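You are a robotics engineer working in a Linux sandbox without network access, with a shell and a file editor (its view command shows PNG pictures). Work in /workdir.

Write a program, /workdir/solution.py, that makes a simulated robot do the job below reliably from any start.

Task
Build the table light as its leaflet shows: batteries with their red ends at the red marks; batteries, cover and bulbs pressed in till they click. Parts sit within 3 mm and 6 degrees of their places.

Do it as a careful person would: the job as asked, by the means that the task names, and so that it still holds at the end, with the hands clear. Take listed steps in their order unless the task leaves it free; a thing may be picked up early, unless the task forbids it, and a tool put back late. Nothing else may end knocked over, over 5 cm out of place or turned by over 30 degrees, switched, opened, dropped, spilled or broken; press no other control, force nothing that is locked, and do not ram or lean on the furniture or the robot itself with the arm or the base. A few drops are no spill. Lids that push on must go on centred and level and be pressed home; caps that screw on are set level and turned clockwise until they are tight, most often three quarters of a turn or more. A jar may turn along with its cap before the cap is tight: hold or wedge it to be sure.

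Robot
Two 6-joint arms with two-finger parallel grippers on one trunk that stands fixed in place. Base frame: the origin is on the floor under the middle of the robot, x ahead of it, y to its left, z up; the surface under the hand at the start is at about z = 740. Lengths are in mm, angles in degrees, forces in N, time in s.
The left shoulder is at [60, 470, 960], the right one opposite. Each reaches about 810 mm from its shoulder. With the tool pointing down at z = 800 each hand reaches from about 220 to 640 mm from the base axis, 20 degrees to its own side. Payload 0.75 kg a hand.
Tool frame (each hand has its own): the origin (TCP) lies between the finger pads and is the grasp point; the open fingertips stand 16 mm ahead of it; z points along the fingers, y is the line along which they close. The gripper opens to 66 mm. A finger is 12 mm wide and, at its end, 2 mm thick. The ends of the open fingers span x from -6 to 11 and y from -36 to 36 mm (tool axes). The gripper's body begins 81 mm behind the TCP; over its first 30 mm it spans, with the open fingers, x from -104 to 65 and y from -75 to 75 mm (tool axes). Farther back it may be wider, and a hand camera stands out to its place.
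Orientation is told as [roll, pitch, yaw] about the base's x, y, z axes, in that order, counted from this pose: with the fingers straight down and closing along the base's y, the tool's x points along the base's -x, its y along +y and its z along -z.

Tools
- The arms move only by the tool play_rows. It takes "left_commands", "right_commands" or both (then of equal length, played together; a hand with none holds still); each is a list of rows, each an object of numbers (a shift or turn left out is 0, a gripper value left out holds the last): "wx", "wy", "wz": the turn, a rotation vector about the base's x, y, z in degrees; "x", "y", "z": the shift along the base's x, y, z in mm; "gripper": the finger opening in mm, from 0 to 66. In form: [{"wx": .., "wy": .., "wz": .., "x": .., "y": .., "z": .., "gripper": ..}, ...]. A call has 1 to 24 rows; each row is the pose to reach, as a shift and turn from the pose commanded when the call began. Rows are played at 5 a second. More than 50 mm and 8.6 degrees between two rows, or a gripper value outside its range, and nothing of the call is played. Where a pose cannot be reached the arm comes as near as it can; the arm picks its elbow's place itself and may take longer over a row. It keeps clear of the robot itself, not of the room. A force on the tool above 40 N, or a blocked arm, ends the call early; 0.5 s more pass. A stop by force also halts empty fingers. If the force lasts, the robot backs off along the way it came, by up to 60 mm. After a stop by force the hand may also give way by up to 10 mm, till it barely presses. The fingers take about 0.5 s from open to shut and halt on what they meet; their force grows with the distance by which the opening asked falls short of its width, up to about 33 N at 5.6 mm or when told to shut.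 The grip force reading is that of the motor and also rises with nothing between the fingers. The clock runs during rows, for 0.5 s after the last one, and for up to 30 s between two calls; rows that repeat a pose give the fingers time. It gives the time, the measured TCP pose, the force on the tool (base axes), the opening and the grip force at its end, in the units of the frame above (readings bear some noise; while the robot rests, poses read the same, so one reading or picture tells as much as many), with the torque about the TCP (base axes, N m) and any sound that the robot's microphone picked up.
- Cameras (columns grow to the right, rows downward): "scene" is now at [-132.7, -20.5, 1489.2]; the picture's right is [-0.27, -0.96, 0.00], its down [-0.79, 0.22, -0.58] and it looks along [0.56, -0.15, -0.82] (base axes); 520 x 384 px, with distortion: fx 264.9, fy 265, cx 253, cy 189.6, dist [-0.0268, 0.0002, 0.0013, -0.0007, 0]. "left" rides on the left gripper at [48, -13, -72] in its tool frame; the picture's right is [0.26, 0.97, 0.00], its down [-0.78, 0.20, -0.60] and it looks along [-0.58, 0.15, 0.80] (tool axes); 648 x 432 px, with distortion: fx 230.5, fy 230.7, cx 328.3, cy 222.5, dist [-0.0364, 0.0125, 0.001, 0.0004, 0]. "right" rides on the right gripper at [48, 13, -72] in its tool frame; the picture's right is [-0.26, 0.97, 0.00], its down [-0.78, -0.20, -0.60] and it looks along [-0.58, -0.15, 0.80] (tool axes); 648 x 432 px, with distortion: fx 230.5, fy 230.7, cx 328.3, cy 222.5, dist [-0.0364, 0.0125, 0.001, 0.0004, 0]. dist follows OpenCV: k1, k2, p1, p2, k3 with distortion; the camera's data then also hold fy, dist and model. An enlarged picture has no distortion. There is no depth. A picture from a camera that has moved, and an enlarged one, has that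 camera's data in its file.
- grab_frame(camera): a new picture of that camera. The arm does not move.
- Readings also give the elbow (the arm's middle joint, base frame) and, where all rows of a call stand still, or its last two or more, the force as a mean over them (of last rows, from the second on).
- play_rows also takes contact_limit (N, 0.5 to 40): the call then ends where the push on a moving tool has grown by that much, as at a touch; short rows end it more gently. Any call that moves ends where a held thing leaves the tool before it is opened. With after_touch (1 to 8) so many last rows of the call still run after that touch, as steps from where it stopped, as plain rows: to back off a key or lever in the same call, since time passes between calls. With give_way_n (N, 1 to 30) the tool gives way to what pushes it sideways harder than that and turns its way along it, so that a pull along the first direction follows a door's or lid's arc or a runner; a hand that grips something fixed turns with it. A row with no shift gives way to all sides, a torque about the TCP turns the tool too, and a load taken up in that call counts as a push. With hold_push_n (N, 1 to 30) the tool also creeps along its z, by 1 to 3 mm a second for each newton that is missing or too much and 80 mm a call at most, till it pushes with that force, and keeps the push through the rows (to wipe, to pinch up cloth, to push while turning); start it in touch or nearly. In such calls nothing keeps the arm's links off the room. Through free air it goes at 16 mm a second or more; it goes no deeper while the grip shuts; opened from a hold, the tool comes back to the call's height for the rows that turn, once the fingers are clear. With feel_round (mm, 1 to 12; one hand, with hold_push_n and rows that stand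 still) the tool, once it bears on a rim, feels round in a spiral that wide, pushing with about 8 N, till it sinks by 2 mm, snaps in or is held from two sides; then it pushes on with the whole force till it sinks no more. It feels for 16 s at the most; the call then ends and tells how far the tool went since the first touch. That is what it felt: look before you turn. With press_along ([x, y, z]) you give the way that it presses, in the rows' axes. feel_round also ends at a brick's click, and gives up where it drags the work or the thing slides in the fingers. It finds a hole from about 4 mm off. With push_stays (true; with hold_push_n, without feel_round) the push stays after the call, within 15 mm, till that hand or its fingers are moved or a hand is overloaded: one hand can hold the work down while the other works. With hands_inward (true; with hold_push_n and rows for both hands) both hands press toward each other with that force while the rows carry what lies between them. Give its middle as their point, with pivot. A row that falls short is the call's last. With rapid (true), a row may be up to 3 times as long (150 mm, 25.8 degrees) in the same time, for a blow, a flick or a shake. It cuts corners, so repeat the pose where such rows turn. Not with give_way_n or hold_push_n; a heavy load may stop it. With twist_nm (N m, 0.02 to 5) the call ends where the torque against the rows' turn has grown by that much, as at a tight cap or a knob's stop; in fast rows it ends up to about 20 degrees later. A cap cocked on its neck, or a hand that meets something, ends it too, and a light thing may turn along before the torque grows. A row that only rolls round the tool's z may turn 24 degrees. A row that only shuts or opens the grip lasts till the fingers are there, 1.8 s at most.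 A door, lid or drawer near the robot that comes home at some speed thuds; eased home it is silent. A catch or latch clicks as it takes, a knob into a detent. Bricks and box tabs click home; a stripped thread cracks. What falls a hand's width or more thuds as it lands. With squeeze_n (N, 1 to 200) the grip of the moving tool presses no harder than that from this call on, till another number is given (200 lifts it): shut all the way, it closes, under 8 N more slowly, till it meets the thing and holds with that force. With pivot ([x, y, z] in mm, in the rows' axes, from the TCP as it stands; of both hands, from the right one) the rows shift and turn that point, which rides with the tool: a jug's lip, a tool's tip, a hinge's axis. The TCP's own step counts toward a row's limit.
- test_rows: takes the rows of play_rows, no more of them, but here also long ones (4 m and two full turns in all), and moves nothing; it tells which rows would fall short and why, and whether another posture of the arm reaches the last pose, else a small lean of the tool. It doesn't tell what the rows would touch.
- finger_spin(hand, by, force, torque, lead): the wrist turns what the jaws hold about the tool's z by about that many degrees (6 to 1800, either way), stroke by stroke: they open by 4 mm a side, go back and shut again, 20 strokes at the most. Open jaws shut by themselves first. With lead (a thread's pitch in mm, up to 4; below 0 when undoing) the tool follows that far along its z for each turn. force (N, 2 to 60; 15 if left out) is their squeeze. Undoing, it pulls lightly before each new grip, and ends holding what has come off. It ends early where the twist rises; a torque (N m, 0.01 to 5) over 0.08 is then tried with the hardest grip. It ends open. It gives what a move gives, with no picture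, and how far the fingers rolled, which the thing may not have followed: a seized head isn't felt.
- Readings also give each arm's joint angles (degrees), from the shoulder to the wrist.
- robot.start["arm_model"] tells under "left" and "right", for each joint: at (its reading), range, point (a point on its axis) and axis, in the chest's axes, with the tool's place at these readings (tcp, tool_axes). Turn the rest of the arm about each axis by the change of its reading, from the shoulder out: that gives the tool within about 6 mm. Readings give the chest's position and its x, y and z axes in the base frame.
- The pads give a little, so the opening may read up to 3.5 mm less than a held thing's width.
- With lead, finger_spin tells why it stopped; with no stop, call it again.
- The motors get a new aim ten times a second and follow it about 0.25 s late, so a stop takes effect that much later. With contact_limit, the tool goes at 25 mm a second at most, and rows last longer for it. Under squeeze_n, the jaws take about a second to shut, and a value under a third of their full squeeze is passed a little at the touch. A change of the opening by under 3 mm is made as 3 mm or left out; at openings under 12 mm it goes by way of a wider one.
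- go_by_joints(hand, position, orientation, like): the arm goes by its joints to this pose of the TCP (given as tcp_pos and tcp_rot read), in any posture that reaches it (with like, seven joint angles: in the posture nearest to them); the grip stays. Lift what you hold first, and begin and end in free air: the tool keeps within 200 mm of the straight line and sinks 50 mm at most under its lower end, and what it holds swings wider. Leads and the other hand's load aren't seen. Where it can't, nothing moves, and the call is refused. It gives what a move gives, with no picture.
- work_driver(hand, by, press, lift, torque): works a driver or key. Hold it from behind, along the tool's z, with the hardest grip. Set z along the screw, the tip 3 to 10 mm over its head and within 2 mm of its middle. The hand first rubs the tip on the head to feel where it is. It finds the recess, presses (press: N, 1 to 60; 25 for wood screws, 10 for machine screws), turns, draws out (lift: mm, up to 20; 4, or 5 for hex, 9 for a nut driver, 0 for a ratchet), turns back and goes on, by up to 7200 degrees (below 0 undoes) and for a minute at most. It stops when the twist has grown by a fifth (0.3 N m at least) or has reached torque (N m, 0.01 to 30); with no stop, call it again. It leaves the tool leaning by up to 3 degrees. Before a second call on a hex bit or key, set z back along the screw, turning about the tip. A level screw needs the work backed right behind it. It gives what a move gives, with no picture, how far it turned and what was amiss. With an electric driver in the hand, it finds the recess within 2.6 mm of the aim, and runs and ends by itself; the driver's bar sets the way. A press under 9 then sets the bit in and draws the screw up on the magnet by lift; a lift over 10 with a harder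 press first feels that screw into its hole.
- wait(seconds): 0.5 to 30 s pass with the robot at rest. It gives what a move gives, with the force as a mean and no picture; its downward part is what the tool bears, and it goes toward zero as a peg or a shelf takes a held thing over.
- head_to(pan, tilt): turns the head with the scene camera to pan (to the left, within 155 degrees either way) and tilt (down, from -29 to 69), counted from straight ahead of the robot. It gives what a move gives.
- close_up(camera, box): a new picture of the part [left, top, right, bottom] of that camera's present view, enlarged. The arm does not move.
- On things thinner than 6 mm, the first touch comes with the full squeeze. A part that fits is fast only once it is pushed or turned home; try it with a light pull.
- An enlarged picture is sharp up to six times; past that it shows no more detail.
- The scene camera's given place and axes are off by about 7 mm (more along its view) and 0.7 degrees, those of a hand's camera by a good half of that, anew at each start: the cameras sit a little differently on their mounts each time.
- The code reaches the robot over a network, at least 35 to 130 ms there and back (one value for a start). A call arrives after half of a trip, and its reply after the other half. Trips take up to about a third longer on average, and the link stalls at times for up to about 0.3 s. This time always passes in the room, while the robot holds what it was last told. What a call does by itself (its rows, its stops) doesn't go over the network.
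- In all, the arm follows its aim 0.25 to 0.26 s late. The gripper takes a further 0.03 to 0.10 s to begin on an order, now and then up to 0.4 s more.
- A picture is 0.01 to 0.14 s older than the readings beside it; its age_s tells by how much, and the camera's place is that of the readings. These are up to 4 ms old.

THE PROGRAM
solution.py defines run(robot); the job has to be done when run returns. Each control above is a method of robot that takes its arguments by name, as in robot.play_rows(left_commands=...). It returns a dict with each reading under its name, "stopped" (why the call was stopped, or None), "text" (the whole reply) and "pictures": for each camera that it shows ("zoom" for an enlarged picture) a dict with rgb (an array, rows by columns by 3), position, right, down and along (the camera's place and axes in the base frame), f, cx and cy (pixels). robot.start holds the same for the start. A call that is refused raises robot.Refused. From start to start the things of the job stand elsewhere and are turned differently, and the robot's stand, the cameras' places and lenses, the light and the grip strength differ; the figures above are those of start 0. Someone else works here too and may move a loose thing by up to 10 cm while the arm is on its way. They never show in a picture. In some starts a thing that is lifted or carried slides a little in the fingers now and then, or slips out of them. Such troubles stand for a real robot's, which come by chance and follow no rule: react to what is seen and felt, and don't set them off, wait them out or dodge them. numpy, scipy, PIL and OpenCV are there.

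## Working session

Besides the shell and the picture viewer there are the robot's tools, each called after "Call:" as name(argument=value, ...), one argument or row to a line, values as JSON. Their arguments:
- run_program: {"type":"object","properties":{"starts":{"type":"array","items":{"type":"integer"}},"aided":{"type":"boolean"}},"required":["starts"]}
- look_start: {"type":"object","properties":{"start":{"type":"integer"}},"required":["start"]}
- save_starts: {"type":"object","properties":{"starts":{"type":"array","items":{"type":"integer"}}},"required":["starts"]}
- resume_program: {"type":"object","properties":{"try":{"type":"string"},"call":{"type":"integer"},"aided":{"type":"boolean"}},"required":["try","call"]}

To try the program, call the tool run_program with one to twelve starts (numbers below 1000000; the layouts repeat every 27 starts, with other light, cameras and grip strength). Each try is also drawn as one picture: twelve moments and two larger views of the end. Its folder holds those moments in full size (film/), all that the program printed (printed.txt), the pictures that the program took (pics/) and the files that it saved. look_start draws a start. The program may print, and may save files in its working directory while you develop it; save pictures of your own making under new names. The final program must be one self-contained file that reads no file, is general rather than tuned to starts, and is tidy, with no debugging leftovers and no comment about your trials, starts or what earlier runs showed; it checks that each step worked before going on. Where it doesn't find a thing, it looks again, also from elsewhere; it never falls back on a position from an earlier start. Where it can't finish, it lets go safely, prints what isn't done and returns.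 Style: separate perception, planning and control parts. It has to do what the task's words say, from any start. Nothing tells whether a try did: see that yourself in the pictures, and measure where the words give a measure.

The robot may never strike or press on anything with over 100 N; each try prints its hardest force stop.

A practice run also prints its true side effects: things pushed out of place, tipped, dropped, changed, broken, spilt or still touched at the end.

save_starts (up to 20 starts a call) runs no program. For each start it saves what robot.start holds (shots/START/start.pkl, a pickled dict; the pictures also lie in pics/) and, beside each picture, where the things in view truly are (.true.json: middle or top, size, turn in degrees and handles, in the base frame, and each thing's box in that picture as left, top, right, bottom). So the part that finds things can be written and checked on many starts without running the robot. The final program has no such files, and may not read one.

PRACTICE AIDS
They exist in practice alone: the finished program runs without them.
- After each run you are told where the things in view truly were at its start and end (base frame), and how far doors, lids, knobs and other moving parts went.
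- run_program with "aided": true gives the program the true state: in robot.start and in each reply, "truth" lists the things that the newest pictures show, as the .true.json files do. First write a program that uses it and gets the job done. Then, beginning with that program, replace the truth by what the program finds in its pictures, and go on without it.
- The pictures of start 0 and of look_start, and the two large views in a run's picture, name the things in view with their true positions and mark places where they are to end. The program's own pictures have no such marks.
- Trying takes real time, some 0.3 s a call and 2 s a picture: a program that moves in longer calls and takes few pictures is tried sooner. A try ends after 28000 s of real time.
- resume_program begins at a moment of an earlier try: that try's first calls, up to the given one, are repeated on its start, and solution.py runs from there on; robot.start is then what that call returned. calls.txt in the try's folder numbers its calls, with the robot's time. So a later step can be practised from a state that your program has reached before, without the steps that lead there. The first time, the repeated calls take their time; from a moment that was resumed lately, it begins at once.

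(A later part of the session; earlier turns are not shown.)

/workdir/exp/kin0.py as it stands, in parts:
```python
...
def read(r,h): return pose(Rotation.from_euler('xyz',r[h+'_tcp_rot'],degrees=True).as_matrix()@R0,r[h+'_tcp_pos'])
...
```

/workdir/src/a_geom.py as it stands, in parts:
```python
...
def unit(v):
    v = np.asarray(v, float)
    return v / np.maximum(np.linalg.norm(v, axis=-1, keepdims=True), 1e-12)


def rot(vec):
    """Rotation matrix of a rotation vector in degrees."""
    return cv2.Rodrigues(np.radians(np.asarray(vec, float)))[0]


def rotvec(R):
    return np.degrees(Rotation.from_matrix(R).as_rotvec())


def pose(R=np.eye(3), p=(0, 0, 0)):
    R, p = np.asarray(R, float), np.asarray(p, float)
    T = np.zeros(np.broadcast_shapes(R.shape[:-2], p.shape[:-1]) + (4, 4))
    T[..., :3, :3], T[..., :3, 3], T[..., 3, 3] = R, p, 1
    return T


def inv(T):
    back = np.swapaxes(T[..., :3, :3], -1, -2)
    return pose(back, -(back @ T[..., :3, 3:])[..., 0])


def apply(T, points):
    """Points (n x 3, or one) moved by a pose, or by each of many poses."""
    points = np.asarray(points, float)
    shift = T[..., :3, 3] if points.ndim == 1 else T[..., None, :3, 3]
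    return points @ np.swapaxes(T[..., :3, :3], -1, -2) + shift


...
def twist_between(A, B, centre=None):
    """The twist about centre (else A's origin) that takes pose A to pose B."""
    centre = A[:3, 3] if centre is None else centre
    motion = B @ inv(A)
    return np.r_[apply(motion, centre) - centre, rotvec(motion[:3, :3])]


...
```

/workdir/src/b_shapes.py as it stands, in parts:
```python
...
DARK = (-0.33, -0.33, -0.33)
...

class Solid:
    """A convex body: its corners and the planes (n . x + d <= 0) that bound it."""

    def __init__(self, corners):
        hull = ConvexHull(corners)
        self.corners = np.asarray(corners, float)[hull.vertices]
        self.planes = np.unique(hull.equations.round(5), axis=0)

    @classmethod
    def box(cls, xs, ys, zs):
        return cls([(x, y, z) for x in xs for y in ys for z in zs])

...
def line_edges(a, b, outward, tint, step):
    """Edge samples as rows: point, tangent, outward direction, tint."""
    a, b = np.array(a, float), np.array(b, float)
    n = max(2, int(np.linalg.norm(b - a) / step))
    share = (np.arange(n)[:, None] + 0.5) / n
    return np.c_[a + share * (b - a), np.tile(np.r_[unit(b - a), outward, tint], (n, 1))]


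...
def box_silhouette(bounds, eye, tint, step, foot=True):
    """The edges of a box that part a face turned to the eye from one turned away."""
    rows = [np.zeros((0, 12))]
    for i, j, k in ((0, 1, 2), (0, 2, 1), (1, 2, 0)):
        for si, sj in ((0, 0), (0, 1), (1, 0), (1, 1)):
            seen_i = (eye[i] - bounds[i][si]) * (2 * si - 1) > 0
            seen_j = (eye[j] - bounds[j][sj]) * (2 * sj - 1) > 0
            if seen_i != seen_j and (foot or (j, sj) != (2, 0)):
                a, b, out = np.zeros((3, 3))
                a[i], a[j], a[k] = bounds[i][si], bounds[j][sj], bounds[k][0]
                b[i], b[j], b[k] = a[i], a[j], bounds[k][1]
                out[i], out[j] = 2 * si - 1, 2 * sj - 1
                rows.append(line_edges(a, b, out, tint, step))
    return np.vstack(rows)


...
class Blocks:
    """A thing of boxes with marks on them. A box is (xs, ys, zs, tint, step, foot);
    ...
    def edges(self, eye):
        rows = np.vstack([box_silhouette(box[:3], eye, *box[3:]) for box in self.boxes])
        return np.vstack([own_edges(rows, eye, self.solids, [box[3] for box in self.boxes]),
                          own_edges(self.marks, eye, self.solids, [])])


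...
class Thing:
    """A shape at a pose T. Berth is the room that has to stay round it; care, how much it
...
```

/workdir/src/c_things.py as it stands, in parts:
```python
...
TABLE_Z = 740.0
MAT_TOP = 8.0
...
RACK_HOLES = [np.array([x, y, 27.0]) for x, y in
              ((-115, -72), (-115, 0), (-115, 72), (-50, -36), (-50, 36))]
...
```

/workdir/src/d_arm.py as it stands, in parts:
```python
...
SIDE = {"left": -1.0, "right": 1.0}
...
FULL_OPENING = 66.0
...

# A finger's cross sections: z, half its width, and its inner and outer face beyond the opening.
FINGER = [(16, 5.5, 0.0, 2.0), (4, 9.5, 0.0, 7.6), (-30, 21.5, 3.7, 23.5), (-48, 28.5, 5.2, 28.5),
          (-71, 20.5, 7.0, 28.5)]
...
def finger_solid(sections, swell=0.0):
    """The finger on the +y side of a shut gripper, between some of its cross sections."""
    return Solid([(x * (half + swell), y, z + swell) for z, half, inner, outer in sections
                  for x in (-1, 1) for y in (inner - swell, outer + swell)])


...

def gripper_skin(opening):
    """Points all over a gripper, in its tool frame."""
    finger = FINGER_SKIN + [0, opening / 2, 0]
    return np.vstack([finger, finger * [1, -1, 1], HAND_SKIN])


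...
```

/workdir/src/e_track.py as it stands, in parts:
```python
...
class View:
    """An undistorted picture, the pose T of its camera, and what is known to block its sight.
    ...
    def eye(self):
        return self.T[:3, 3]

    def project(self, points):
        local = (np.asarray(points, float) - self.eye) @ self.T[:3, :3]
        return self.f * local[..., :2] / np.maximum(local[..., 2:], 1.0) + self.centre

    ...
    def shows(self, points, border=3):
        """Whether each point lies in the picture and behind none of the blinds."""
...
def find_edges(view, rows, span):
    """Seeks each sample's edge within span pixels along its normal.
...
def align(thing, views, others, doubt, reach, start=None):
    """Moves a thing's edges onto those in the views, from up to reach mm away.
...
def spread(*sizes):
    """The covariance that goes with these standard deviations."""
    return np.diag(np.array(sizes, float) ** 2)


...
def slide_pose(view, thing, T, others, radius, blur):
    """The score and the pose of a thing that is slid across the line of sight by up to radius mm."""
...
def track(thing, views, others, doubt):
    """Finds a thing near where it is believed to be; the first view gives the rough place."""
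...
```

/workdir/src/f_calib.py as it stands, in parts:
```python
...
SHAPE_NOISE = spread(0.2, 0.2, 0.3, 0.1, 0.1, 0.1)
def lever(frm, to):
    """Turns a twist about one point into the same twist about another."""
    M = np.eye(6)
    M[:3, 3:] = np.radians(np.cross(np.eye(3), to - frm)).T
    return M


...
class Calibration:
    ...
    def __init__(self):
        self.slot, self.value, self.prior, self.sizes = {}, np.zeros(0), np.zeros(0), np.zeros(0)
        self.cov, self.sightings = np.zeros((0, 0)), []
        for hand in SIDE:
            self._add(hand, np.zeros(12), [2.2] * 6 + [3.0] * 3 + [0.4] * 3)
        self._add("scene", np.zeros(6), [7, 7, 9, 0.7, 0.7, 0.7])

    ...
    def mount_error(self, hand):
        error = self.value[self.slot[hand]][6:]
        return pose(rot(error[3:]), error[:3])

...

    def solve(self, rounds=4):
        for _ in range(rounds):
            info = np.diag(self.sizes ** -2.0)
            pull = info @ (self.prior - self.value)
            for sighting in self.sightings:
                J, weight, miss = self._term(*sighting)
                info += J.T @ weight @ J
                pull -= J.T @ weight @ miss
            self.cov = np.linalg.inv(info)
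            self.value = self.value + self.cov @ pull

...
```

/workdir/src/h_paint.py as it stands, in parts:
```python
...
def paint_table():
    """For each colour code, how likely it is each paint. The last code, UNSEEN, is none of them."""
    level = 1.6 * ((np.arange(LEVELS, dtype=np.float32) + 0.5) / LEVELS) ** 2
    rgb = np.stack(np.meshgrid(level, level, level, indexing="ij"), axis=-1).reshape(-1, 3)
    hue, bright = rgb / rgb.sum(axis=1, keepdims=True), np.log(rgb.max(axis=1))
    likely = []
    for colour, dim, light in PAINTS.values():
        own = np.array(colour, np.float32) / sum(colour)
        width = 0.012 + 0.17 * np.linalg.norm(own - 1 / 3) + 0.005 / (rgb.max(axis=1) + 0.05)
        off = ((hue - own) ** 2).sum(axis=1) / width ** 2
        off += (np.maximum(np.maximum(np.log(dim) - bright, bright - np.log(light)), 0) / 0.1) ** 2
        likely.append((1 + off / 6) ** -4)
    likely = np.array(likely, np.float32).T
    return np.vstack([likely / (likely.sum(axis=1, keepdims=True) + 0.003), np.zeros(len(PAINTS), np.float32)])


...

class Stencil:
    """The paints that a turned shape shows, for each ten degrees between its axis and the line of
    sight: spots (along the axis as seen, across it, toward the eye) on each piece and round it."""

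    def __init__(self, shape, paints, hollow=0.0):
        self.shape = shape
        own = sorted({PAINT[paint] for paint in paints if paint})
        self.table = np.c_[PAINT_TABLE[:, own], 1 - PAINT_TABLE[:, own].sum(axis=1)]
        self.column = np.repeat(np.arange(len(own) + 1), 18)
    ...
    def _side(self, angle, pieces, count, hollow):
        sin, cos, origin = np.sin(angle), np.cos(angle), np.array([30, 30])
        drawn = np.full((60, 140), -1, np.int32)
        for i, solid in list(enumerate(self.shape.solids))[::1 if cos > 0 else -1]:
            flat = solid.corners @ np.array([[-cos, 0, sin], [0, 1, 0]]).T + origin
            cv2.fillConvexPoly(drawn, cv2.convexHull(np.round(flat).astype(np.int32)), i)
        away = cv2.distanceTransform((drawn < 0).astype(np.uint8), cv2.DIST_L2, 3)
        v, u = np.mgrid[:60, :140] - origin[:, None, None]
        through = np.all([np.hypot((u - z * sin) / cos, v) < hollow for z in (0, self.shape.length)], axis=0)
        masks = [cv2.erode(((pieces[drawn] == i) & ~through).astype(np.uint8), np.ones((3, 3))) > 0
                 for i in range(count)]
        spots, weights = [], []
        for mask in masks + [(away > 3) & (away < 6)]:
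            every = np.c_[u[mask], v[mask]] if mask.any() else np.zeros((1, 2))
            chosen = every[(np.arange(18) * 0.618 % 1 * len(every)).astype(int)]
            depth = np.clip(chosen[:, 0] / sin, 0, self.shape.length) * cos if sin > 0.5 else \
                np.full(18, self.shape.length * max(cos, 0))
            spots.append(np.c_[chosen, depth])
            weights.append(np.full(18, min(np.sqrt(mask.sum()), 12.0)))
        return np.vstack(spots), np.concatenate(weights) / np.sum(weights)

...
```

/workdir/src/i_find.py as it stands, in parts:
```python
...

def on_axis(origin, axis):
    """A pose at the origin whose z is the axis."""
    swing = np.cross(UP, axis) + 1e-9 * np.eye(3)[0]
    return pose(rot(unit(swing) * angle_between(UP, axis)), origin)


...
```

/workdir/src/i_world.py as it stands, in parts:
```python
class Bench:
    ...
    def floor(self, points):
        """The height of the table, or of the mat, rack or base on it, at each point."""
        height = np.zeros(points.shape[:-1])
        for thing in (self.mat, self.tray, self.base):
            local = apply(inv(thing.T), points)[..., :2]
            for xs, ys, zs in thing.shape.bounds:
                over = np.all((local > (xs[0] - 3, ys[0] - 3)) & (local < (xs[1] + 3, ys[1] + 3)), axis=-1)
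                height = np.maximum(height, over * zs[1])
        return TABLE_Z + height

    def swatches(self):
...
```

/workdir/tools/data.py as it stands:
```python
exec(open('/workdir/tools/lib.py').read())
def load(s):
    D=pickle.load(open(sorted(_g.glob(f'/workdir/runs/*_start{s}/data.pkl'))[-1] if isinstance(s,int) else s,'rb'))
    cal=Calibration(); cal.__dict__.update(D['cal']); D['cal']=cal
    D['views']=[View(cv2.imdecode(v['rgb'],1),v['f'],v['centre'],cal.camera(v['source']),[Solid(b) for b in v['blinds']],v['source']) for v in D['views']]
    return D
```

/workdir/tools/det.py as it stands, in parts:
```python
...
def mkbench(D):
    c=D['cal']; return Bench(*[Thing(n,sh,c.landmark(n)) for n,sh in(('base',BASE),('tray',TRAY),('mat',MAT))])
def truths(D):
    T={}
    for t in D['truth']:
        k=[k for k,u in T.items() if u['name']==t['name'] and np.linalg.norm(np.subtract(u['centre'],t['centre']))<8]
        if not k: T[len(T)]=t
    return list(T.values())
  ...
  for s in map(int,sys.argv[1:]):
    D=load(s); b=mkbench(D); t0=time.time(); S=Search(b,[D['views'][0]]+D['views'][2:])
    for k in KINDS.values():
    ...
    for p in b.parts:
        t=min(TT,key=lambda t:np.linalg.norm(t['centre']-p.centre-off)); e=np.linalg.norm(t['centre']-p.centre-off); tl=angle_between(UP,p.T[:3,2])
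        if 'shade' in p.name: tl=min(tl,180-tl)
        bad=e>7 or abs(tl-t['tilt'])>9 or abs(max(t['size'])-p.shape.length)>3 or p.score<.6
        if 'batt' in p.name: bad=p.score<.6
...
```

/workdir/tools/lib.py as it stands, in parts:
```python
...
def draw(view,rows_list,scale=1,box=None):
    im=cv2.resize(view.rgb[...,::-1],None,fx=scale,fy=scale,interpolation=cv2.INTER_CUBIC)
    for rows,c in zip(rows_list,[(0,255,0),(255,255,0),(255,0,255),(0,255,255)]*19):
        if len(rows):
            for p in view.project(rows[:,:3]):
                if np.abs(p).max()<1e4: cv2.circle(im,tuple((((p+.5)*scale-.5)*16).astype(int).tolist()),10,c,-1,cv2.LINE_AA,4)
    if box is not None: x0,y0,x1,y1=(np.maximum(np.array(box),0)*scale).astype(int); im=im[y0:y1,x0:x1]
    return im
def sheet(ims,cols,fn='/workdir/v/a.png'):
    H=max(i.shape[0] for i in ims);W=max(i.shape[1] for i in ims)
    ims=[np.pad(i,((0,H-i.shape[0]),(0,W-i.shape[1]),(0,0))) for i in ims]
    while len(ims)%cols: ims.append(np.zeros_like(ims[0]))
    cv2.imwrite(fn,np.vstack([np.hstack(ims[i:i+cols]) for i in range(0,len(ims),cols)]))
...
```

View /workdir/v/a.png

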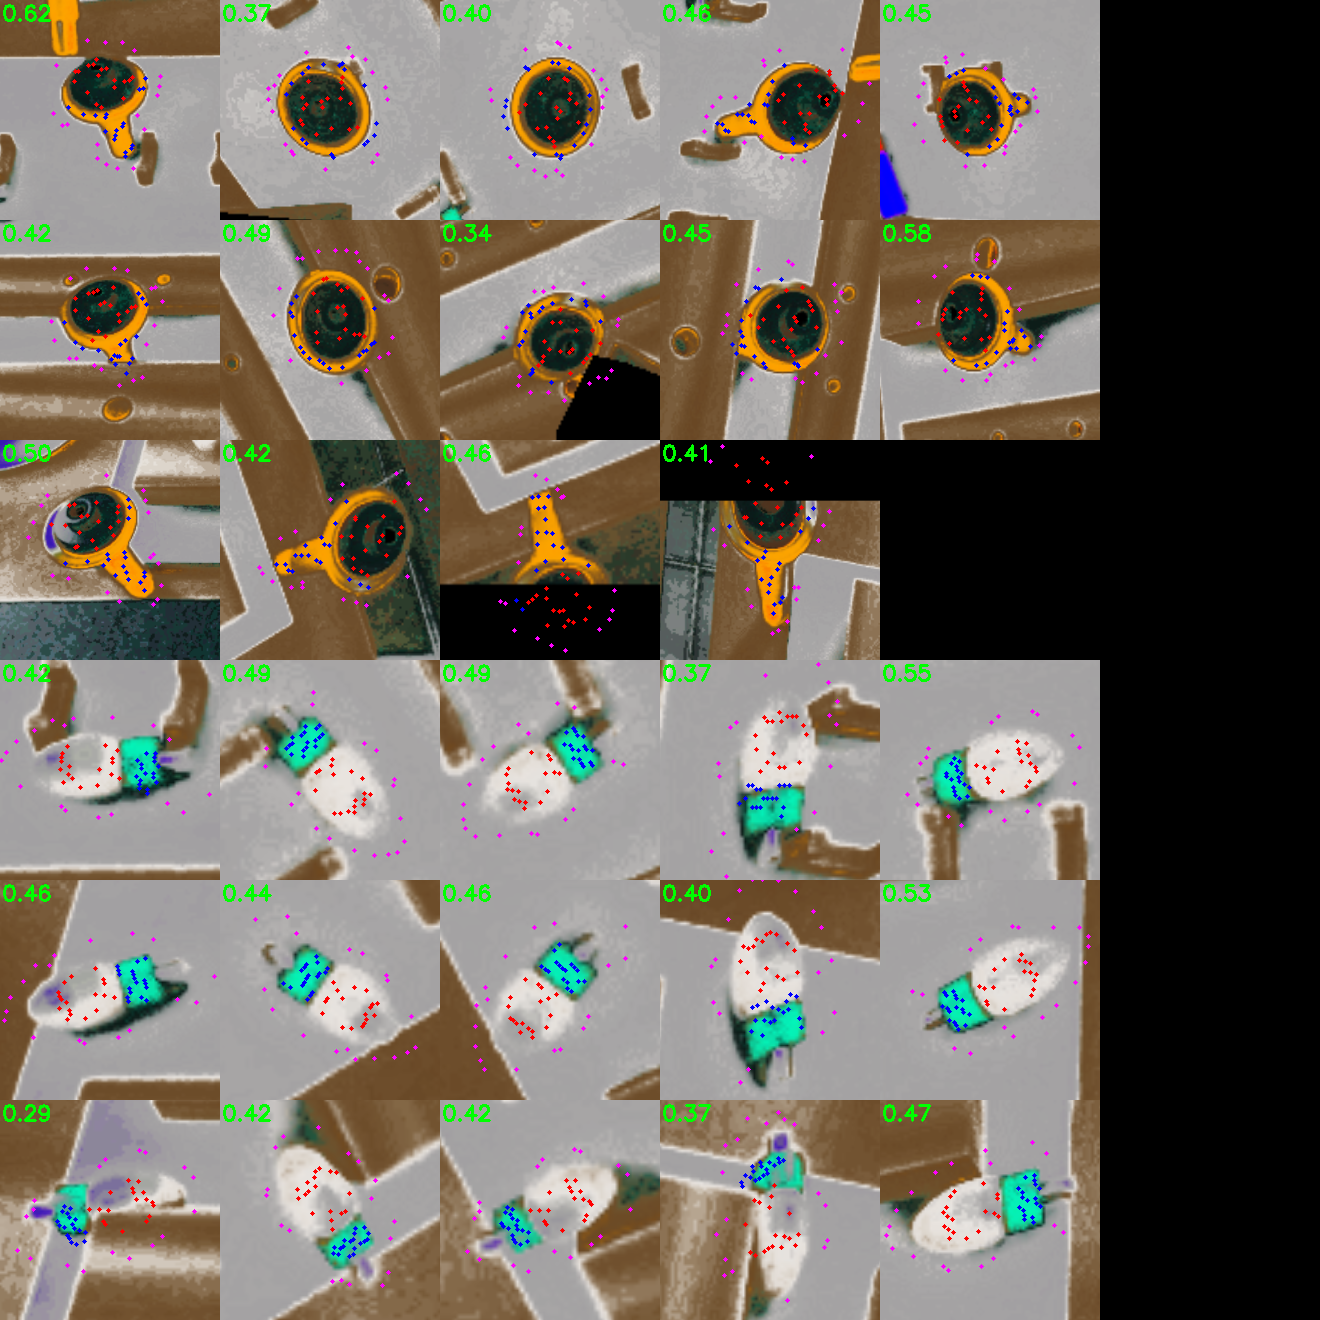

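```bash
cd /workdir && cat > /tmp/a.py <<'E'
__name__='x'; exec(open('/workdir/tools/det.py').read())
for s in [0,1,3,5,7,9,13]:
    D=load(s); b=mkbench(D); out=[]
    for v,l in zip(D['views'][2:],D['log']):
        t=dict(base=b.base,tray=b.tray,mat=b.mat)[l[3][0][0]]
        g=track(t,[v],(),spread(4,4,4,1,1,1)); tw=twist_between(t.T,g.T,t.centre)
        out.append(f"{v.source[0][0]}{t.name[0]} {np.linalg.norm(tw[:3]):.1f}/{np.linalg.norm(tw[3:]):.1f}"+(f'({g.share:.1f})' if g.share<.7 else ''))
    print(s,' '.join(out)); print('    ',D['cal'].value[:24].round(1))
E
python3 /tmp/a.py
```

```text
0 lt 0.2/0.4 lb 1.5/0.4 lt 0.3/0.2 lt 0.6/0.1 lt 0.5/0.1 rm 0.6/0.3 rb 1.1/0.4 rm 0.9/0.1 rb 0.6/0.4(0.7) rb 0.8/0.3 rm 0.9/0.4
     [-1.3 -0.3  0.2  2.6  1.9 -4.5 -2.2 -0.2  1.5 -0.2 -0.1  0.2 -0.8  0.  -0.   2.5  0.1 -3.2  0.4  1.8 -0.4 -0.   0.  -0.1]
1 lt 0.5/0.2 lb 0.9/0.5 lt 1.2/0.2 lt 0.7/0.2 lb 1.5/0.4 lt 0.5/0.4 rm 1.5/0.3 rb 1.1/0.3 rm 1.2/0.4 rm 1.0/0.2 rb 1.2/0.1 rm 1.4/0.1
     [-0.8  0.1 -0.   2.   1.1 -1.9  0.5 -2.6  0.3  0.2  0.   0.1  0.7  0.4 -0.6 -2.3  1.7 -1.3 -0.7  3.6 -3.9 -0.2 -0.1 -0.1]
3 lt 1.4/0.2 lb 2.3/0.7 lt 2.1/0.1 lt 2.1/0.6 lb 1.7/0.3 lt 1.3/0.3 rm 0.7/0.1 rb 0.5/0.1 rm 0.7/0.1 rm 1.5/0.1 rb 1.7/0.2 rm 1.0/0.1
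     [ 0.2 -0.   0.1 -2.   0.9  2.3 -2.2  2.6 -3.9  0.3  0.1 -0.   0.9  0.4 -0.6 -1.2 -0.7  1.8 -2.5  0.   4.5 -0.   0.   0.2]
5 lt 0.2/0.1 lb 0.9/0.3 lt 1.1/0.1 lt 1.2/0.2 lb 0.5/0.1 lt 0.7/0.2 rm 1.6/0.7 rb 1.9/0.3 rm 2.8/0.1 rm 0.9/0.5 rb 1.5/0.2 rm 1.5/0.3
     [-0.2 -0.2 -0.3  1.8 -1.8  1.5 -0.3 -0.8  3.3 -0.  -0.4 -0.4  0.9  0.8 -0.9 -4.  -0.1  2.1 -4.1  2.6 -7.1  0.2 -0.   0.1]
7 lt 1.1/0.3 lb 2.4/0.6 lt 1.0/0.4 lt 1.7/0.7 lb 8.4/0.2(0.1) lt 1.1/0.3 rm 1.7/0.3 rb 1.6/0.2 rm 0.3/0.4 rm 1.1/0.1 rb 1.0/0.3 rm 1.1/0.2
     [ 0.3 -0.   0.2 -2.6  3.  -0.3  1.9  2.1 -4.  -0.2  0.4  0.2  1.9  0.7 -1.1 -3.2  0.8 -3.7 -0.9 -3.5 -4.8  0.3 -0.1 -0.2]
9 lt 0.7/0.1 lb 0.5/0.2 lt 0.4/0.3 lt 1.0/0.2 lb 1.0/0.3 lt 0.4/0.1 rm 0.6/0.1 rb 0.9/0.5 rm 0.3/0.2 rm 1.2/0.3 rb 0.6/0.5 rm 1.2/0.1
     [-0.8 -0.2 -0.1  2.1  1.7 -0.2 -0.1 -0.4 12.4 -0.1 -0.2 -0.2 -0.1  0.  -0.3  0.5  1.5 -1.   3.4  0.2  1.8  0.   0.  -0.1]
13 lt 1.0/0.2 lb 1.6/0.4 lt 1.4/0.3 lt 1.8/0.3 lb 1.3/0.6 lt 0.8/0.3 rm 2.1/0.4 rb 1.6/0.3 rm 0.7/0.2 rb 1.1/0.5 rb 0.8/0.3 rm 1.4/0.2
     [ 0.4  0.1 -0.1 -0.2 -1.2 -0.4 -2.7 -0.8 -7.2 -0.1 -0.1  0.  -0.4  0.1 -0.6 -0.4  2.1 -1.8  0.6  3.6  3.7 -0.1  0.1 -0. ]
```

```bash
cd /workdir && cat > /tmp/a.py <<'E'
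exec(open('/workdir/tools/data.py').read())
ims=[]
for s,k in ((9,3),(13,3),(0,3),(5,9),(0,9),(7,9)):
    D=load(s); v=D['views'][k]; h=v.source[0]; m=D['mount'][h]
    im=np.clip((v.rgb[...,::-1]/255.)**.55*280,0,255).astype(np.uint8).copy()
    for mm,c in((m,(0,255,0)),(m@D['cal'].mount_error(h),(255,0,255))):
        w=View(v.rgb,v.f,v.centre,mm)
        for sd in(-1,1):
            for x in(-1,1):
                for j in(2,3):
                    p=np.array([(x*f[1],sd*(33+f[j]),f[0]) for f in FINGER[:4]],float); cv2.polylines(im,[(w.project(p)*16).astype(np.int32)],False,c,1,cv2.LINE_AA,4)
    ims.append(im[170:])
sheet(ims,3)
L=pickle.load(open('runs/008_start3/log.pkl','rb')); print([(l.get('name'),l.get('kind')) for l in L if l.get('kind')=='pic'][:60])
E
python3 /tmp/a.py
```

```text
[('stem', 'pic'), ('bulb', 'pic'), ('batt', 'pic'), ('bat2', 'pic'), ('top', 'pic'), ('side', 'pic'), ('hold', 'pic'), ('hold2', 'pic'), ('hold3', 'pic'), ('hole', 'pic'), ('hole2', 'pic'), ('hold4', 'pic'), ('shade', 'pic'), ('cover', 'pic')]
```

View /workdir/v/a.png

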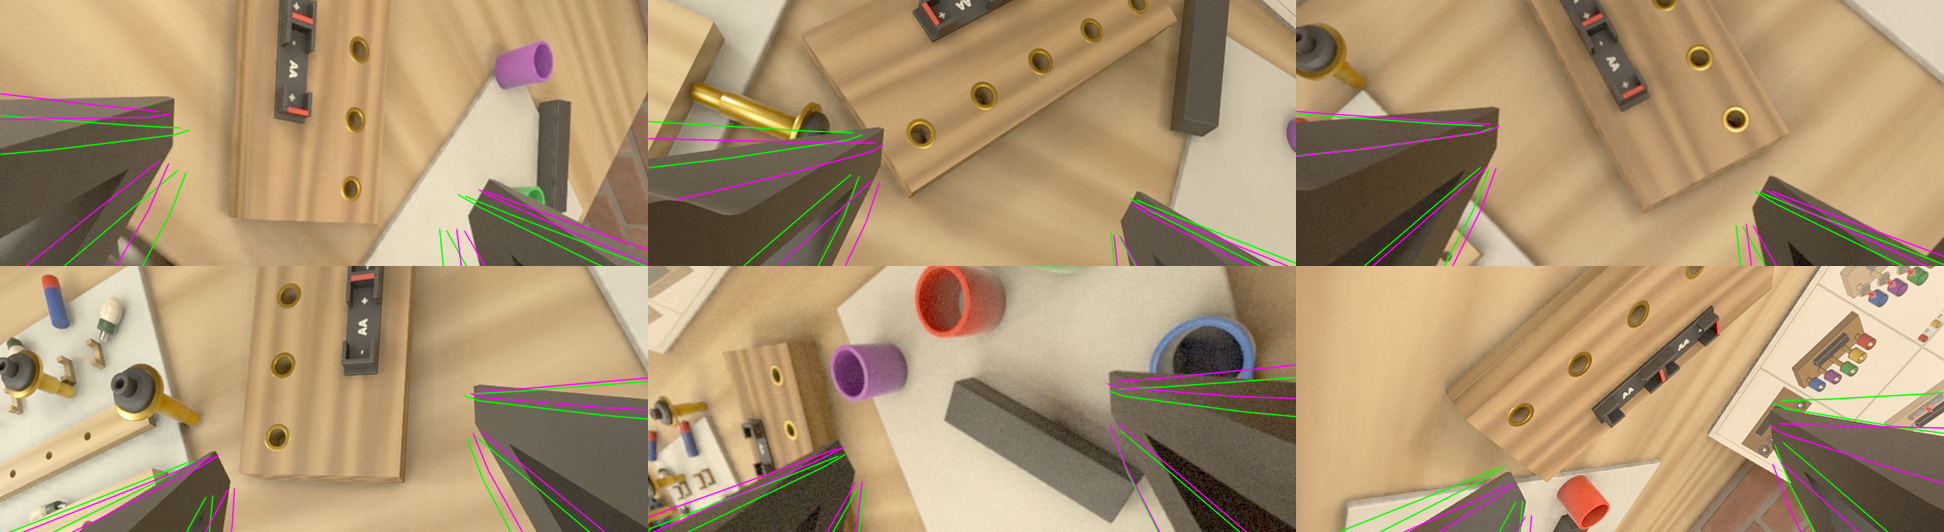

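```bash
cd /workdir && cat > /tmp/fing.py <<'E'
exec(open('/workdir/tools/data.py').read())
from scipy.optimize import least_squares
# params: xa,t0, A(z=6)x,y, A(z=-14)x,y, xb, D(z=6)x,y, D(z=-14)x,y
def poly(p): return np.array([(p[4],p[5],-14),(p[2],p[3],6),(p[0],p[1],16),(p[0],0,16),(-p[6],0,16),(-p[7],p[8],6),(-p[9],p[10],-14)])
def rows(p,op=66):
    P=poly(p)+[0,op/2,0]; out=[]; seg=[]
    for sd in(-1,1):
        for i,o in enumerate([(1,1,0),(1,1,0),(1,0,1),(0,-1,1),(-1,-1,0),(-1,-1,0)]):
            if i==2: continue
            r=line_edges(P[i]*[1,sd,1],P[i+1]*[1,sd,1],unit(o)*[1,sd,1],DARK,.7); out.append(r); seg+=[(sd,i)]*len(r)
    return np.vstack(out),np.array(seg)
class Jaws:
    def __init__(s,p): s.r=rows(p)[0]; s.solids=[Solid.box((-6,6),(-35,35),(0,16))]
    def edges(s,eye): return s.r.copy()
p=np.array([5.5,2,9,6.7,16,15,5.5,9,0,16,2.]); data=[]
for s in [0,1,2,3,4,5,6,7,8,9,10,11,13]:
    D=load(s)
    for h in SIDE:
        m=D['mount'][h]; vs=[View(v.rgb,v.f,v.centre,m) for v in D['views'] if v.source[0]==h]
        data.append([s,h,m,vs,None,D['cal'].value[D['cal'].slot[h]][6:]])
for it in range(3):
    obs=[];X=[]
    for d in data:
        s,h,m,vs,T,_=d; th=Thing('j',Jaws(p),np.eye(4)); A=block_diag(m[:3,:3],m[:3,:3]); L=lever(m[:3,3],th.centre)@A
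        dbt=L@spread(3.5,3.5,6,.4,.4,.4)@L.T
        g=track(th,vs,(),dbt) if T is None else align(th,vs,(),dbt,1.,T); d[4]=g.T
        r,seg=rows(p); r[:,:9]=(r[:,:9].reshape(-1,3)@g.T[:3,:3].T).reshape(-1,9); r[:,:3]+=g.T[:3,3]; O=[]
        for v in vs:
            k=v.shows(r[:,:3],6); px,n,off,me=find_edges(v,r[k],6 if it==0 else 3); q=px+n*off[:,None]; ok=me>.45
            O.append(np.c_[(q-v.centre)/v.f,seg[k]][ok])
        obs.append(np.vstack(O)[::4]); E=inv(m)@inv(g.T)@m; X.append(np.r_[E[:3,3],rotvec(E[:3,:3])])
    def res(x,one=None):
        P=poly(x[:11])+[0,33,0]; out=[]
        for k,(d,O) in enumerate(zip(data,obs)):
            e=x[11+6*k:17+6*k]; C=inv(d[2]@pose(rot(e[3:]),e[:3])); sd,i=O[:,2],O[:,3].astype(int); f=np.c_[np.ones(len(O)),sd,np.ones(len(O))]
            a,b=apply(C,P[i]*f),apply(C,P[i+1]*f); n=np.cross(a,b); n/=np.linalg.norm(n[:,:2],axis=1,keepdims=True)
            r=400*((n[:,:2]*O[:,:2]).sum(1)+n[:,2]); out.append(.5*np.arcsinh(r/.5)*.5); out.append(e/[3,3,5,.4,.4,.4])
        return np.concatenate(out+[[(x[0]-x[6])*3]])
    r=least_squares(res,np.r_[p,np.ravel(X)],max_nfev=12); p=r.x[:11]; X=r.x[11:].reshape(-1,6); print(p,np.median(np.abs(r.fun))*2)
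    for d,e in zip(data,X): d[4]=inv(d[2]@pose(rot(e[3:]),e[:3])@inv(d[2]))
print('mean',X.mean(0),'sd',X.std(0)); H=np.array([d[5] for d in data]); print('vs hand-eye',(X-H).mean(0),(X-H).std(0))
ims=[]
for d in data[::5]:
    v=d[3][1]; w=View(v.rgb,v.f,v.centre,inv(d[4])@v.T); ims.append(draw(w,[rows(p)[0]],1,(0,200,648,436)))
sheet(ims,3)
E
python3 /tmp/fing.py
```

```text
[ 6.06  3.34  8.33  7.21 14.4  10.63  5.8   9.85  1.23 16.69  3.15] 0.26103140695078875
[ 5.62  1.98  7.99  5.36 12.08 14.02  5.22  9.38  1.3  16.19  3.19] 0.11990198592241359
[ 5.19  2.44  7.49  6.06 11.49 14.99  4.74  7.96  0.87 15.13  2.91] 0.11893685721243559
mean [-0.82  3.62 -0.38 -0.12  0.03 -0.04] sd [1.85 2.48 3.57 0.21 0.11 0.29]
vs hand-eye [-0.57  2.74  0.74 -0.15  0.01 -0.03] [0.83 1.1  2.15 0.09 0.14 0.3 ]
```

View /workdir/v/a.png

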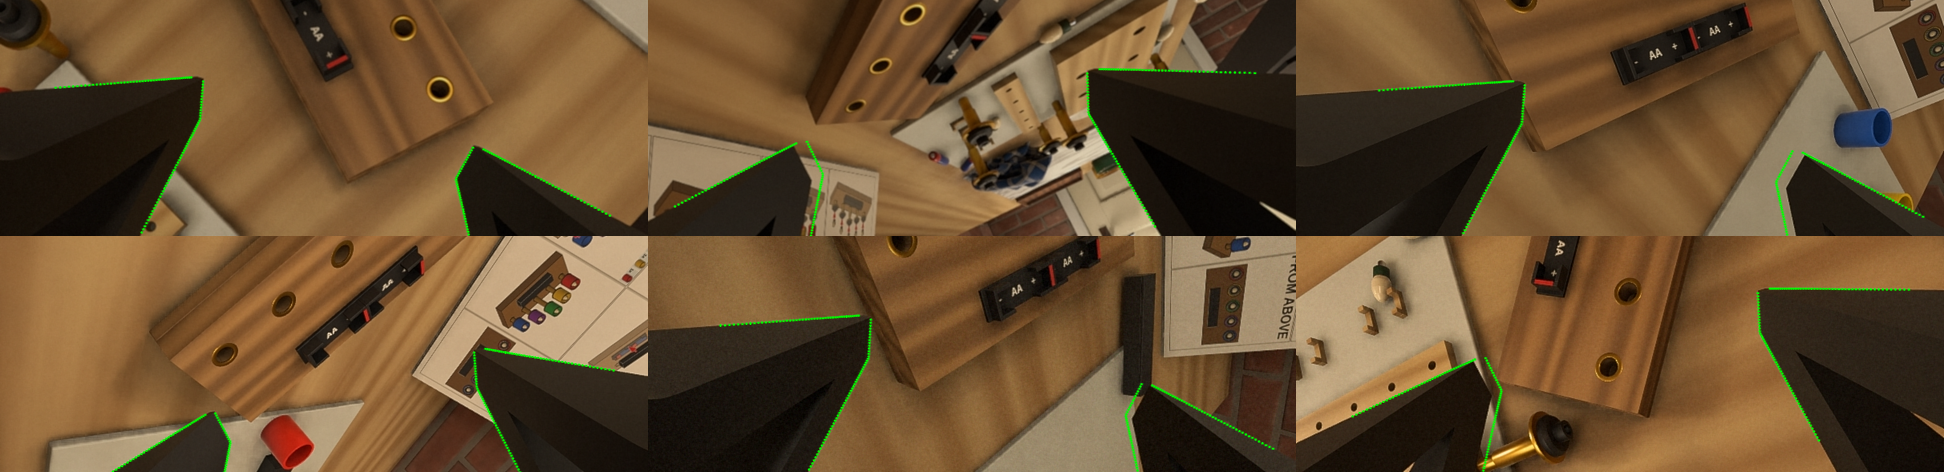

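```bash
cd /workdir && python3 - <<'E'
s=open('/tmp/fing.py').read()
s=s.replace("p=np.array([5.5,2,9,6.7,16,15,5.5,9,0,16,2.])","p=np.array([8.8,2.2,11.2,6,15.5,15,1.8,5.2,.9,12,2.9])")
s=s.replace("g=track(th,vs,(),dbt) if T is None else align(th,vs,(),dbt,1.,T); d[4]=g.T","g=max([align(th,vs[:3],(),dbt,3.,slide_pose(vs[0],th,pose(p=m[:3,2]*z),(),10,.8)[1]) for z in(-10,-5,0,5,10)],key=lambda g:g.share) if it<2 else align(th,vs,(),dbt,1.,T); d[4]=g.T; print(round(g.share,2),end=' ')")
s=s.replace("out.append(e/[3,3,5,.4,.4,.4])","out.append(e/[3,3,5,.4,.4,.4]); out.append((e-d[5])[:3]/[1.5,1.5,3])").replace("+[[(x[0]-x[6])*3]]","")
open('/tmp/fing.py','w').write(s)
E
python3 /tmp/fing.py
```

```text
0.79 0.68 0.84 0.69 0.85 0.68 0.84 0.7 0.87 0.72 0.83 0.71 0.85 0.64 0.87 0.71 0.88 0.74 0.77 0.64 0.82 0.69 0.82 0.69 0.88 0.71 [ 8.45  2.46 10.57  6.52 14.68 14.98  1.35  4.82  0.94 11.92  2.91] 0.0982839837375861
0.93 0.79 0.97 0.68 0.96 0.8 0.95 0.82 1.0 0.84 0.97 0.82 0.98 0.74 0.98 0.8 0.99 0.86 0.92 0.74 0.97 0.81 0.95 0.83 0.96 0.69 [ 8.29  2.9  10.37  7.04 14.46 15.52  1.33  4.95  1.01 12.    2.94] 0.09799566432017141
0.94 0.81 0.96 0.68 0.94 0.77 0.95 0.78 0.97 0.73 0.97 0.75 0.96 0.86 0.91 0.81 0.91 0.87 0.92 0.78 0.97 0.87 0.96 0.71 0.91 0.73 [ 8.41  2.56 10.47  6.79 14.6  15.16  1.31  4.89  0.98 11.97  2.94] 0.09489471352376938
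mean [-0.6   0.7  -0.61  0.   -0.    0.02] sd [1.74 2.6  4.94 0.22 0.13 0.23]
vs hand-eye [-0.35 -0.18  0.51 -0.02 -0.02  0.03] [0.51 0.74 0.91 0.08 0.14 0.2 ]
```

View /workdir/v/a.png

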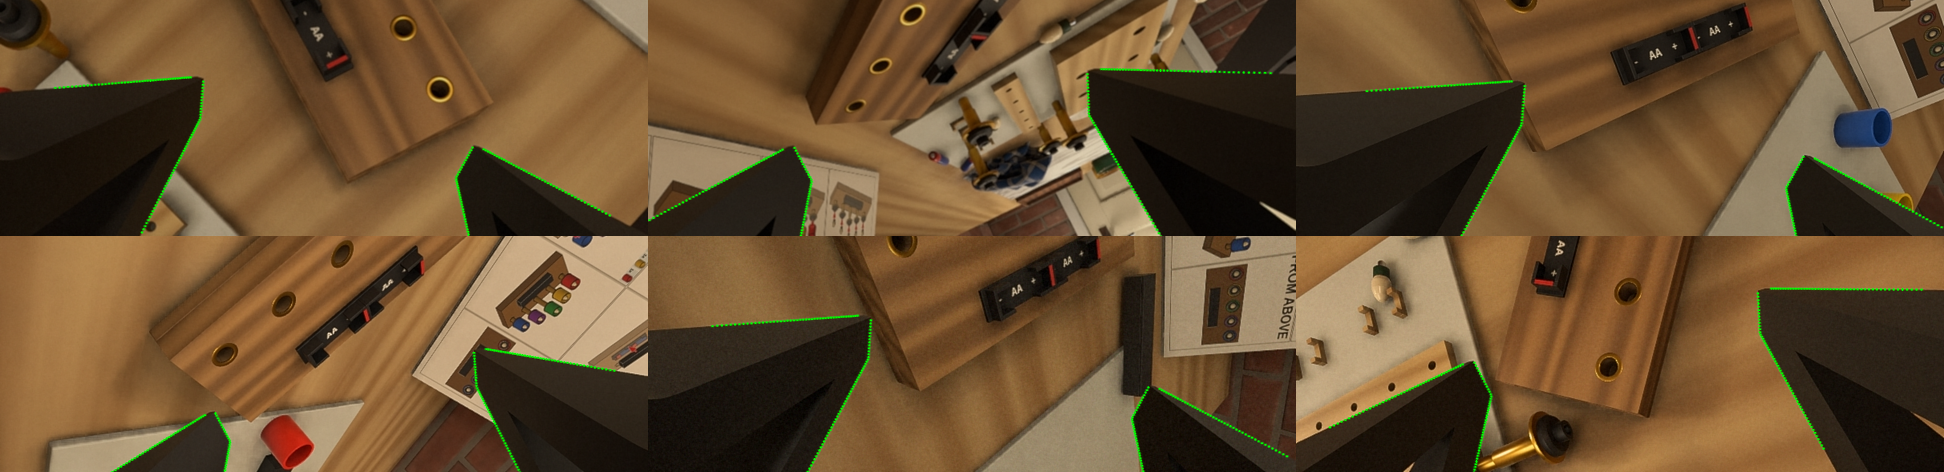

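```bash
cd /workdir
python3 - <<'E'
def sub(p,*pairs):
    s=open(p).read()
    for a,b in pairs:
        assert a in s,(p,a)
        s=s.replace(a,b)
    open(p,'w').write(s)
open('/workdir/tools/sub.py','w').write('''def sub(p,*pairs):
    p='/workdir/'+p; s=open(p).read()
    for a,b in pairs:
        assert s.count(a)>=1,(p,a)
        s=s.replace(a,b)
    open(p,'w').write(s)
''')
sub('src/b_shapes.py',("rows = np.vstack([box_silhouette(box[:3], eye, *box[3:]) for box in self.boxes])","rows = np.vstack([NO_EDGES] + [box_silhouette(box[:3], eye, *box[3:]) for box in self.boxes])"),
 ("np.zeros((0, 12))","NO_EDGES"),('''

class Solid:''','''NO_EDGES = np.zeros((0, 12))


class Solid:'''))
sub('src/d_arm.py',("FINGER = [(16, 5.5, 0.0, 2.0), (4, 9.5, 0.0, 7.6),","FINGER = [(16, 5.0, 0.0, 2.3), (4, 9.2, 0.0, 7.6),"),
("# A finger's cross sections: z, half its width, and its inner and outer face beyond the opening.\n","# A finger's cross sections: z, half its width about PAD_X, and its inner and outer face beyond\n# the opening.\nPAD_X = 3.5\n"),
("(x * (half + swell), y, z + swell)","(PAD_X + x * (half + swell), y, z + swell)"),
('''def gripper_skin(''','''def jaws_shape():
    """The outline of the open fingers' ends, as the hand's camera sees it."""
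    outer = [(14.6, 15.15, -14), (10.47, 6.8, 6), (8.41, 2.56, 16)]
    inner = [(8.41, 0, 16), (-1.31, 0, 16), (-4.89, 0.98, 6), (-11.97, 2.94, -14)]
    marks = []
    for side in (-1, 1):
        for line, outward in ((outer, (1, side, 0.3)), (inner, (-0.5, -side, 0.5))):
            line = (np.array(line) + [0, FULL_OPENING / 2, 0]) * [1, side, 1]
            marks += [line_edges(a, b, unit(outward), DARK, 0.8) for a, b in zip(line, line[1:])]
    return Blocks([], marks, [((3, 4), (0, 1), (8, 9))])


JAWS = jaws_shape()


def gripper_skin('''))
sub('src/f_calib.py',("[2.2] * 6 + [3.0] * 3 + [0.4] * 3","[2.2] * 6 + [2.5, 2.5, 5.5] + [0.3] * 3"),("[7, 7, 9, 0.7","[6, 6, 12, 0.7"),
('''    def solve(self''','''    def sight_fingers(self, hand, said_mount, fit):
        """Takes in where a hand's own fingers show, with its camera at said_mount."""
        seen = inv(said_mount) @ inv(fit.T) @ said_mount
        back = block_diag(said_mount[:3, :3], said_mount[:3, :3])
        J = lever(said_mount[:3, 3], fit.centre) @ back
        info = np.linalg.solve(np.eye(6) + fit.info @ SHAPE_NOISE, fit.info)
        self.mounts[hand] = (np.r_[seen[:3, 3], rotvec(seen[:3, :3])], J.T @ info @ J)

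    def solve(self'''),
("self.cov, self.sightings = np.zeros((0, 0)), []","self.cov, self.sightings, self.mounts = np.zeros((0, 0)), [], {}"),
('''            for sighting in self.sightings:''','''            for hand, (error, weight) in self.mounts.items():
                own = slice(self.slot[hand].start + 6, self.slot[hand].stop)
                info[own, own] += weight
                pull[own] += weight @ (error - self.value[own])
            for sighting in self.sightings:'''))
sub('src/i_find.py',('''def on_axis(''','''def find_fingers(view, said_mount):
    """The fit of a hand's open fingers, in its tool frame with the camera where it is said to be."""
    own, jaws = View(view.rgb, view.f, view.centre, said_mount), Thing("jaws", JAWS, np.eye(4))
    J = lever(own.eye, jaws.centre) @ block_diag(said_mount[:3, :3], said_mount[:3, :3])
    doubt = J @ spread(3.5, 3.5, 6, 0.4, 0.4, 0.4) @ J.T
    starts = [slide_pose(own, jaws, pose(p=depth * said_mount[:3, 2]), (), 10, 0.8)[1]
              for depth in range(-15, 16, 5)]
    return max((align(jaws, [own], (), doubt, 3.0, start) for start in starts), key=lambda fit: fit.share)


def on_axis('''))
sub('src/h_paint.py',("(1 + off / 6) ** -4","(1 + off / 6) ** -8"),("+ 0.003)","+ 1e-5)"),
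("chosen = every[(np.arange(18) * 0.618 % 1 * len(every)).astype(int)]","chosen = far_apart(every, 18)"),
('''class Stencil:''','''def far_apart(points, count):
    """So many of the points, spread evenly among them."""
    away, chosen = -np.linalg.norm(points - points.mean(axis=0), axis=1), []
    for i in range(count):
        chosen.append(points[away.argmax()])
        from_it = np.linalg.norm(points - chosen[-1], axis=1)
        away = np.minimum(away, from_it) if i else from_it
    return np.array(chosen)


class Stencil:'''))
sub('src/i_world.py',('''        return TABLE_Z + height
''','''        for hole in apply(self.tray.T, RACK_HOLES):
            height[np.linalg.norm(points[..., :2] - hole[:2], axis=-1) < 7] = MAT_TOP
        return TABLE_Z + height
'''),("(xs[0] - 3, ys[0] - 3)) & (local < (xs[1] + 3, ys[1] + 3))","(xs[0] - 1, ys[0] - 1)) & (local < (xs[1] + 1, ys[1] + 1))"))
sub('tools/det.py',("[D['views'][0]]+D['views'][2:])","good(D))"),("def truths","def good(D): return [D['views'][0]]+[v for v,l in zip(D['views'][2:],D['log']) if l[3][0][1]>.6]\ndef truths"),("p.score<.6","p.score<.58"),("np.linalg.norm(t['centre']-p.centre-off))","np.linalg.norm(t['centre']-p.centre-off))"))
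E
(python3 tools/det.py 0 5 7 > /tmp/o1 &  python3 tools/det.py 1 3 13 >/tmp/o2; wait; cat /tmp/o1 /tmp/o2)
```

```text
0 17 36s off [ 2. -1. -0.] min 0.51 ['red shade40 sc0.70 e5 tilt13/0 red shade [ 576. -446.  767.]', 'stem60 sc0.68 e10 tilt1/0 medium stem [440. 137. 798.]', 'stem100 sc0.57 e3 tilt1/0 tall stem [297. 176. 795.]', 'stem60 sc0.56 e1 tilt1/0 short stem [571. 139. 778.]', 'stem60 sc0.51 e2 tilt7/0 short stem [634. -15. 771.]']
5 17 40s off [-5.  5. -0.] min 0.52 ['green shade40 sc0.78 e7 tilt12/0 green shade [ 276. -388.  768.]', 'stem60 sc0.56 e1 tilt3/0 short stem [504. 219. 779.]', 'stem60 sc0.52 e2 tilt1/0 short stem [267. 325. 778.]']
7 17 28s off [ 8. -4. -0.] min 0.5 ['red shade40 sc0.71 e6 tilt12/0 red shade [ 431. -187.  769.]', 'yellow shade40 sc0.76 e10 tilt11/0 yellow shade [ 531. -329.  767.]', 'blue shade40 sc0.80 e8 tilt0/0 blue shade [ 357. -393.  767.]', 'stem60 sc0.57 e2 tilt1/0 short stem [505. 245. 778.]', 'stem80 sc0.57 e39 tilt43/39 tall stem [632. 294. 768.]', 'stem60 sc0.57 e2 tilt1/0 short stem [381. 234. 778.]', 'stem80 sc0.52 e2 tilt1/0 medium stem [216. 143. 780.]', 'stem80 sc0.50 e3 tilt0/0 medium stem [216. 362. 779.]', 'bulb39 sc0.72 e3 tilt105/86 push-in bulb [469. 369. 753.]', 'bulb39 sc0.59 e3 tilt73/86 push-in bulb [378. 372. 755.]', 'bulb39 sc0.56 e3 tilt111/114 push-in bulb [527. 400. 752.]', 'bulb39 sc0.51 e4 tilt19/1 push-in bulb [279. 336. 771.]']
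1 17 48s off [ 3.  0. -0.] min 0.48 ['yellow shade40 sc0.64 e3 tilt12/0 yellow shade [ 398. -318.  768.]', 'stem80 sc0.53 e10 tilt1/0 tall stem [286. 281. 809.]', 'stem60 sc0.51 e1 tilt0/0 short stem [478. 192. 778.]', 'stem80 sc0.50 e1 tilt1/0 medium stem [550. 123. 787.]', 'stem60 sc0.49 e8 tilt13/0 medium stem [222. 314. 787.]', 'stem60 sc0.48 e1 tilt82/82 short stem [231. 139. 758.]', 'bulb39 sc0.54 e1 tilt83/86 push-in bulb [332. 327. 755.]', 'bulb39 sc0.53 e1 tilt85/86 push-in bulb [358.  93. 755.]']
3 17 31s off [ 2. -4. -0.] min 0.5 ['red shade40 sc0.74 e1 tilt14/0 red shade [ 396. -275.  768.]', 'stem60 sc0.62 e10 tilt3/0 medium stem [406. 218. 799.]', 'stem60 sc0.53 e3 tilt8/0 short stem [568. 354. 779.]', 'stem80 sc0.51 e2 tilt0/0 medium stem [325. 449. 779.]', 'stem60 sc0.51 e1 tilt91/82 short stem [418. 156. 758.]', 'stem100 sc0.50 e1 tilt1/0 tall stem [324. 325. 789.]', 'bulb39 sc0.61 e0 tilt73/86 push-in bulb [510. 222. 755.]']
13 17 32s off [-1.  4.  0.] min 0.43 ['red shade40 sc0.84 e8 tilt9/15 red shade [ 262. -355.  764.]', 'yellow shade40 sc0.74 e9 tilt18/0 yellow shade [ 301. -276.  769.]', 'green shade40 sc0.74 e6 tilt10/0 green shade [ 370. -239.  770.]', 'stem60 sc0.62 e9 tilt8/0 medium stem [444. 372. 796.]', 'stem100 sc0.57 e4 tilt1/0 tall stem [346. 381. 799.]', 'stem60 sc0.45 e4 tilt19/0 short stem [466. 437. 768.]', 'stem80 sc0.45 e2 tilt86/85 medium stem [396. 163. 757.]', 'stem60 sc0.43 e2 tilt17/0 short stem [274. 339. 770.]']
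```

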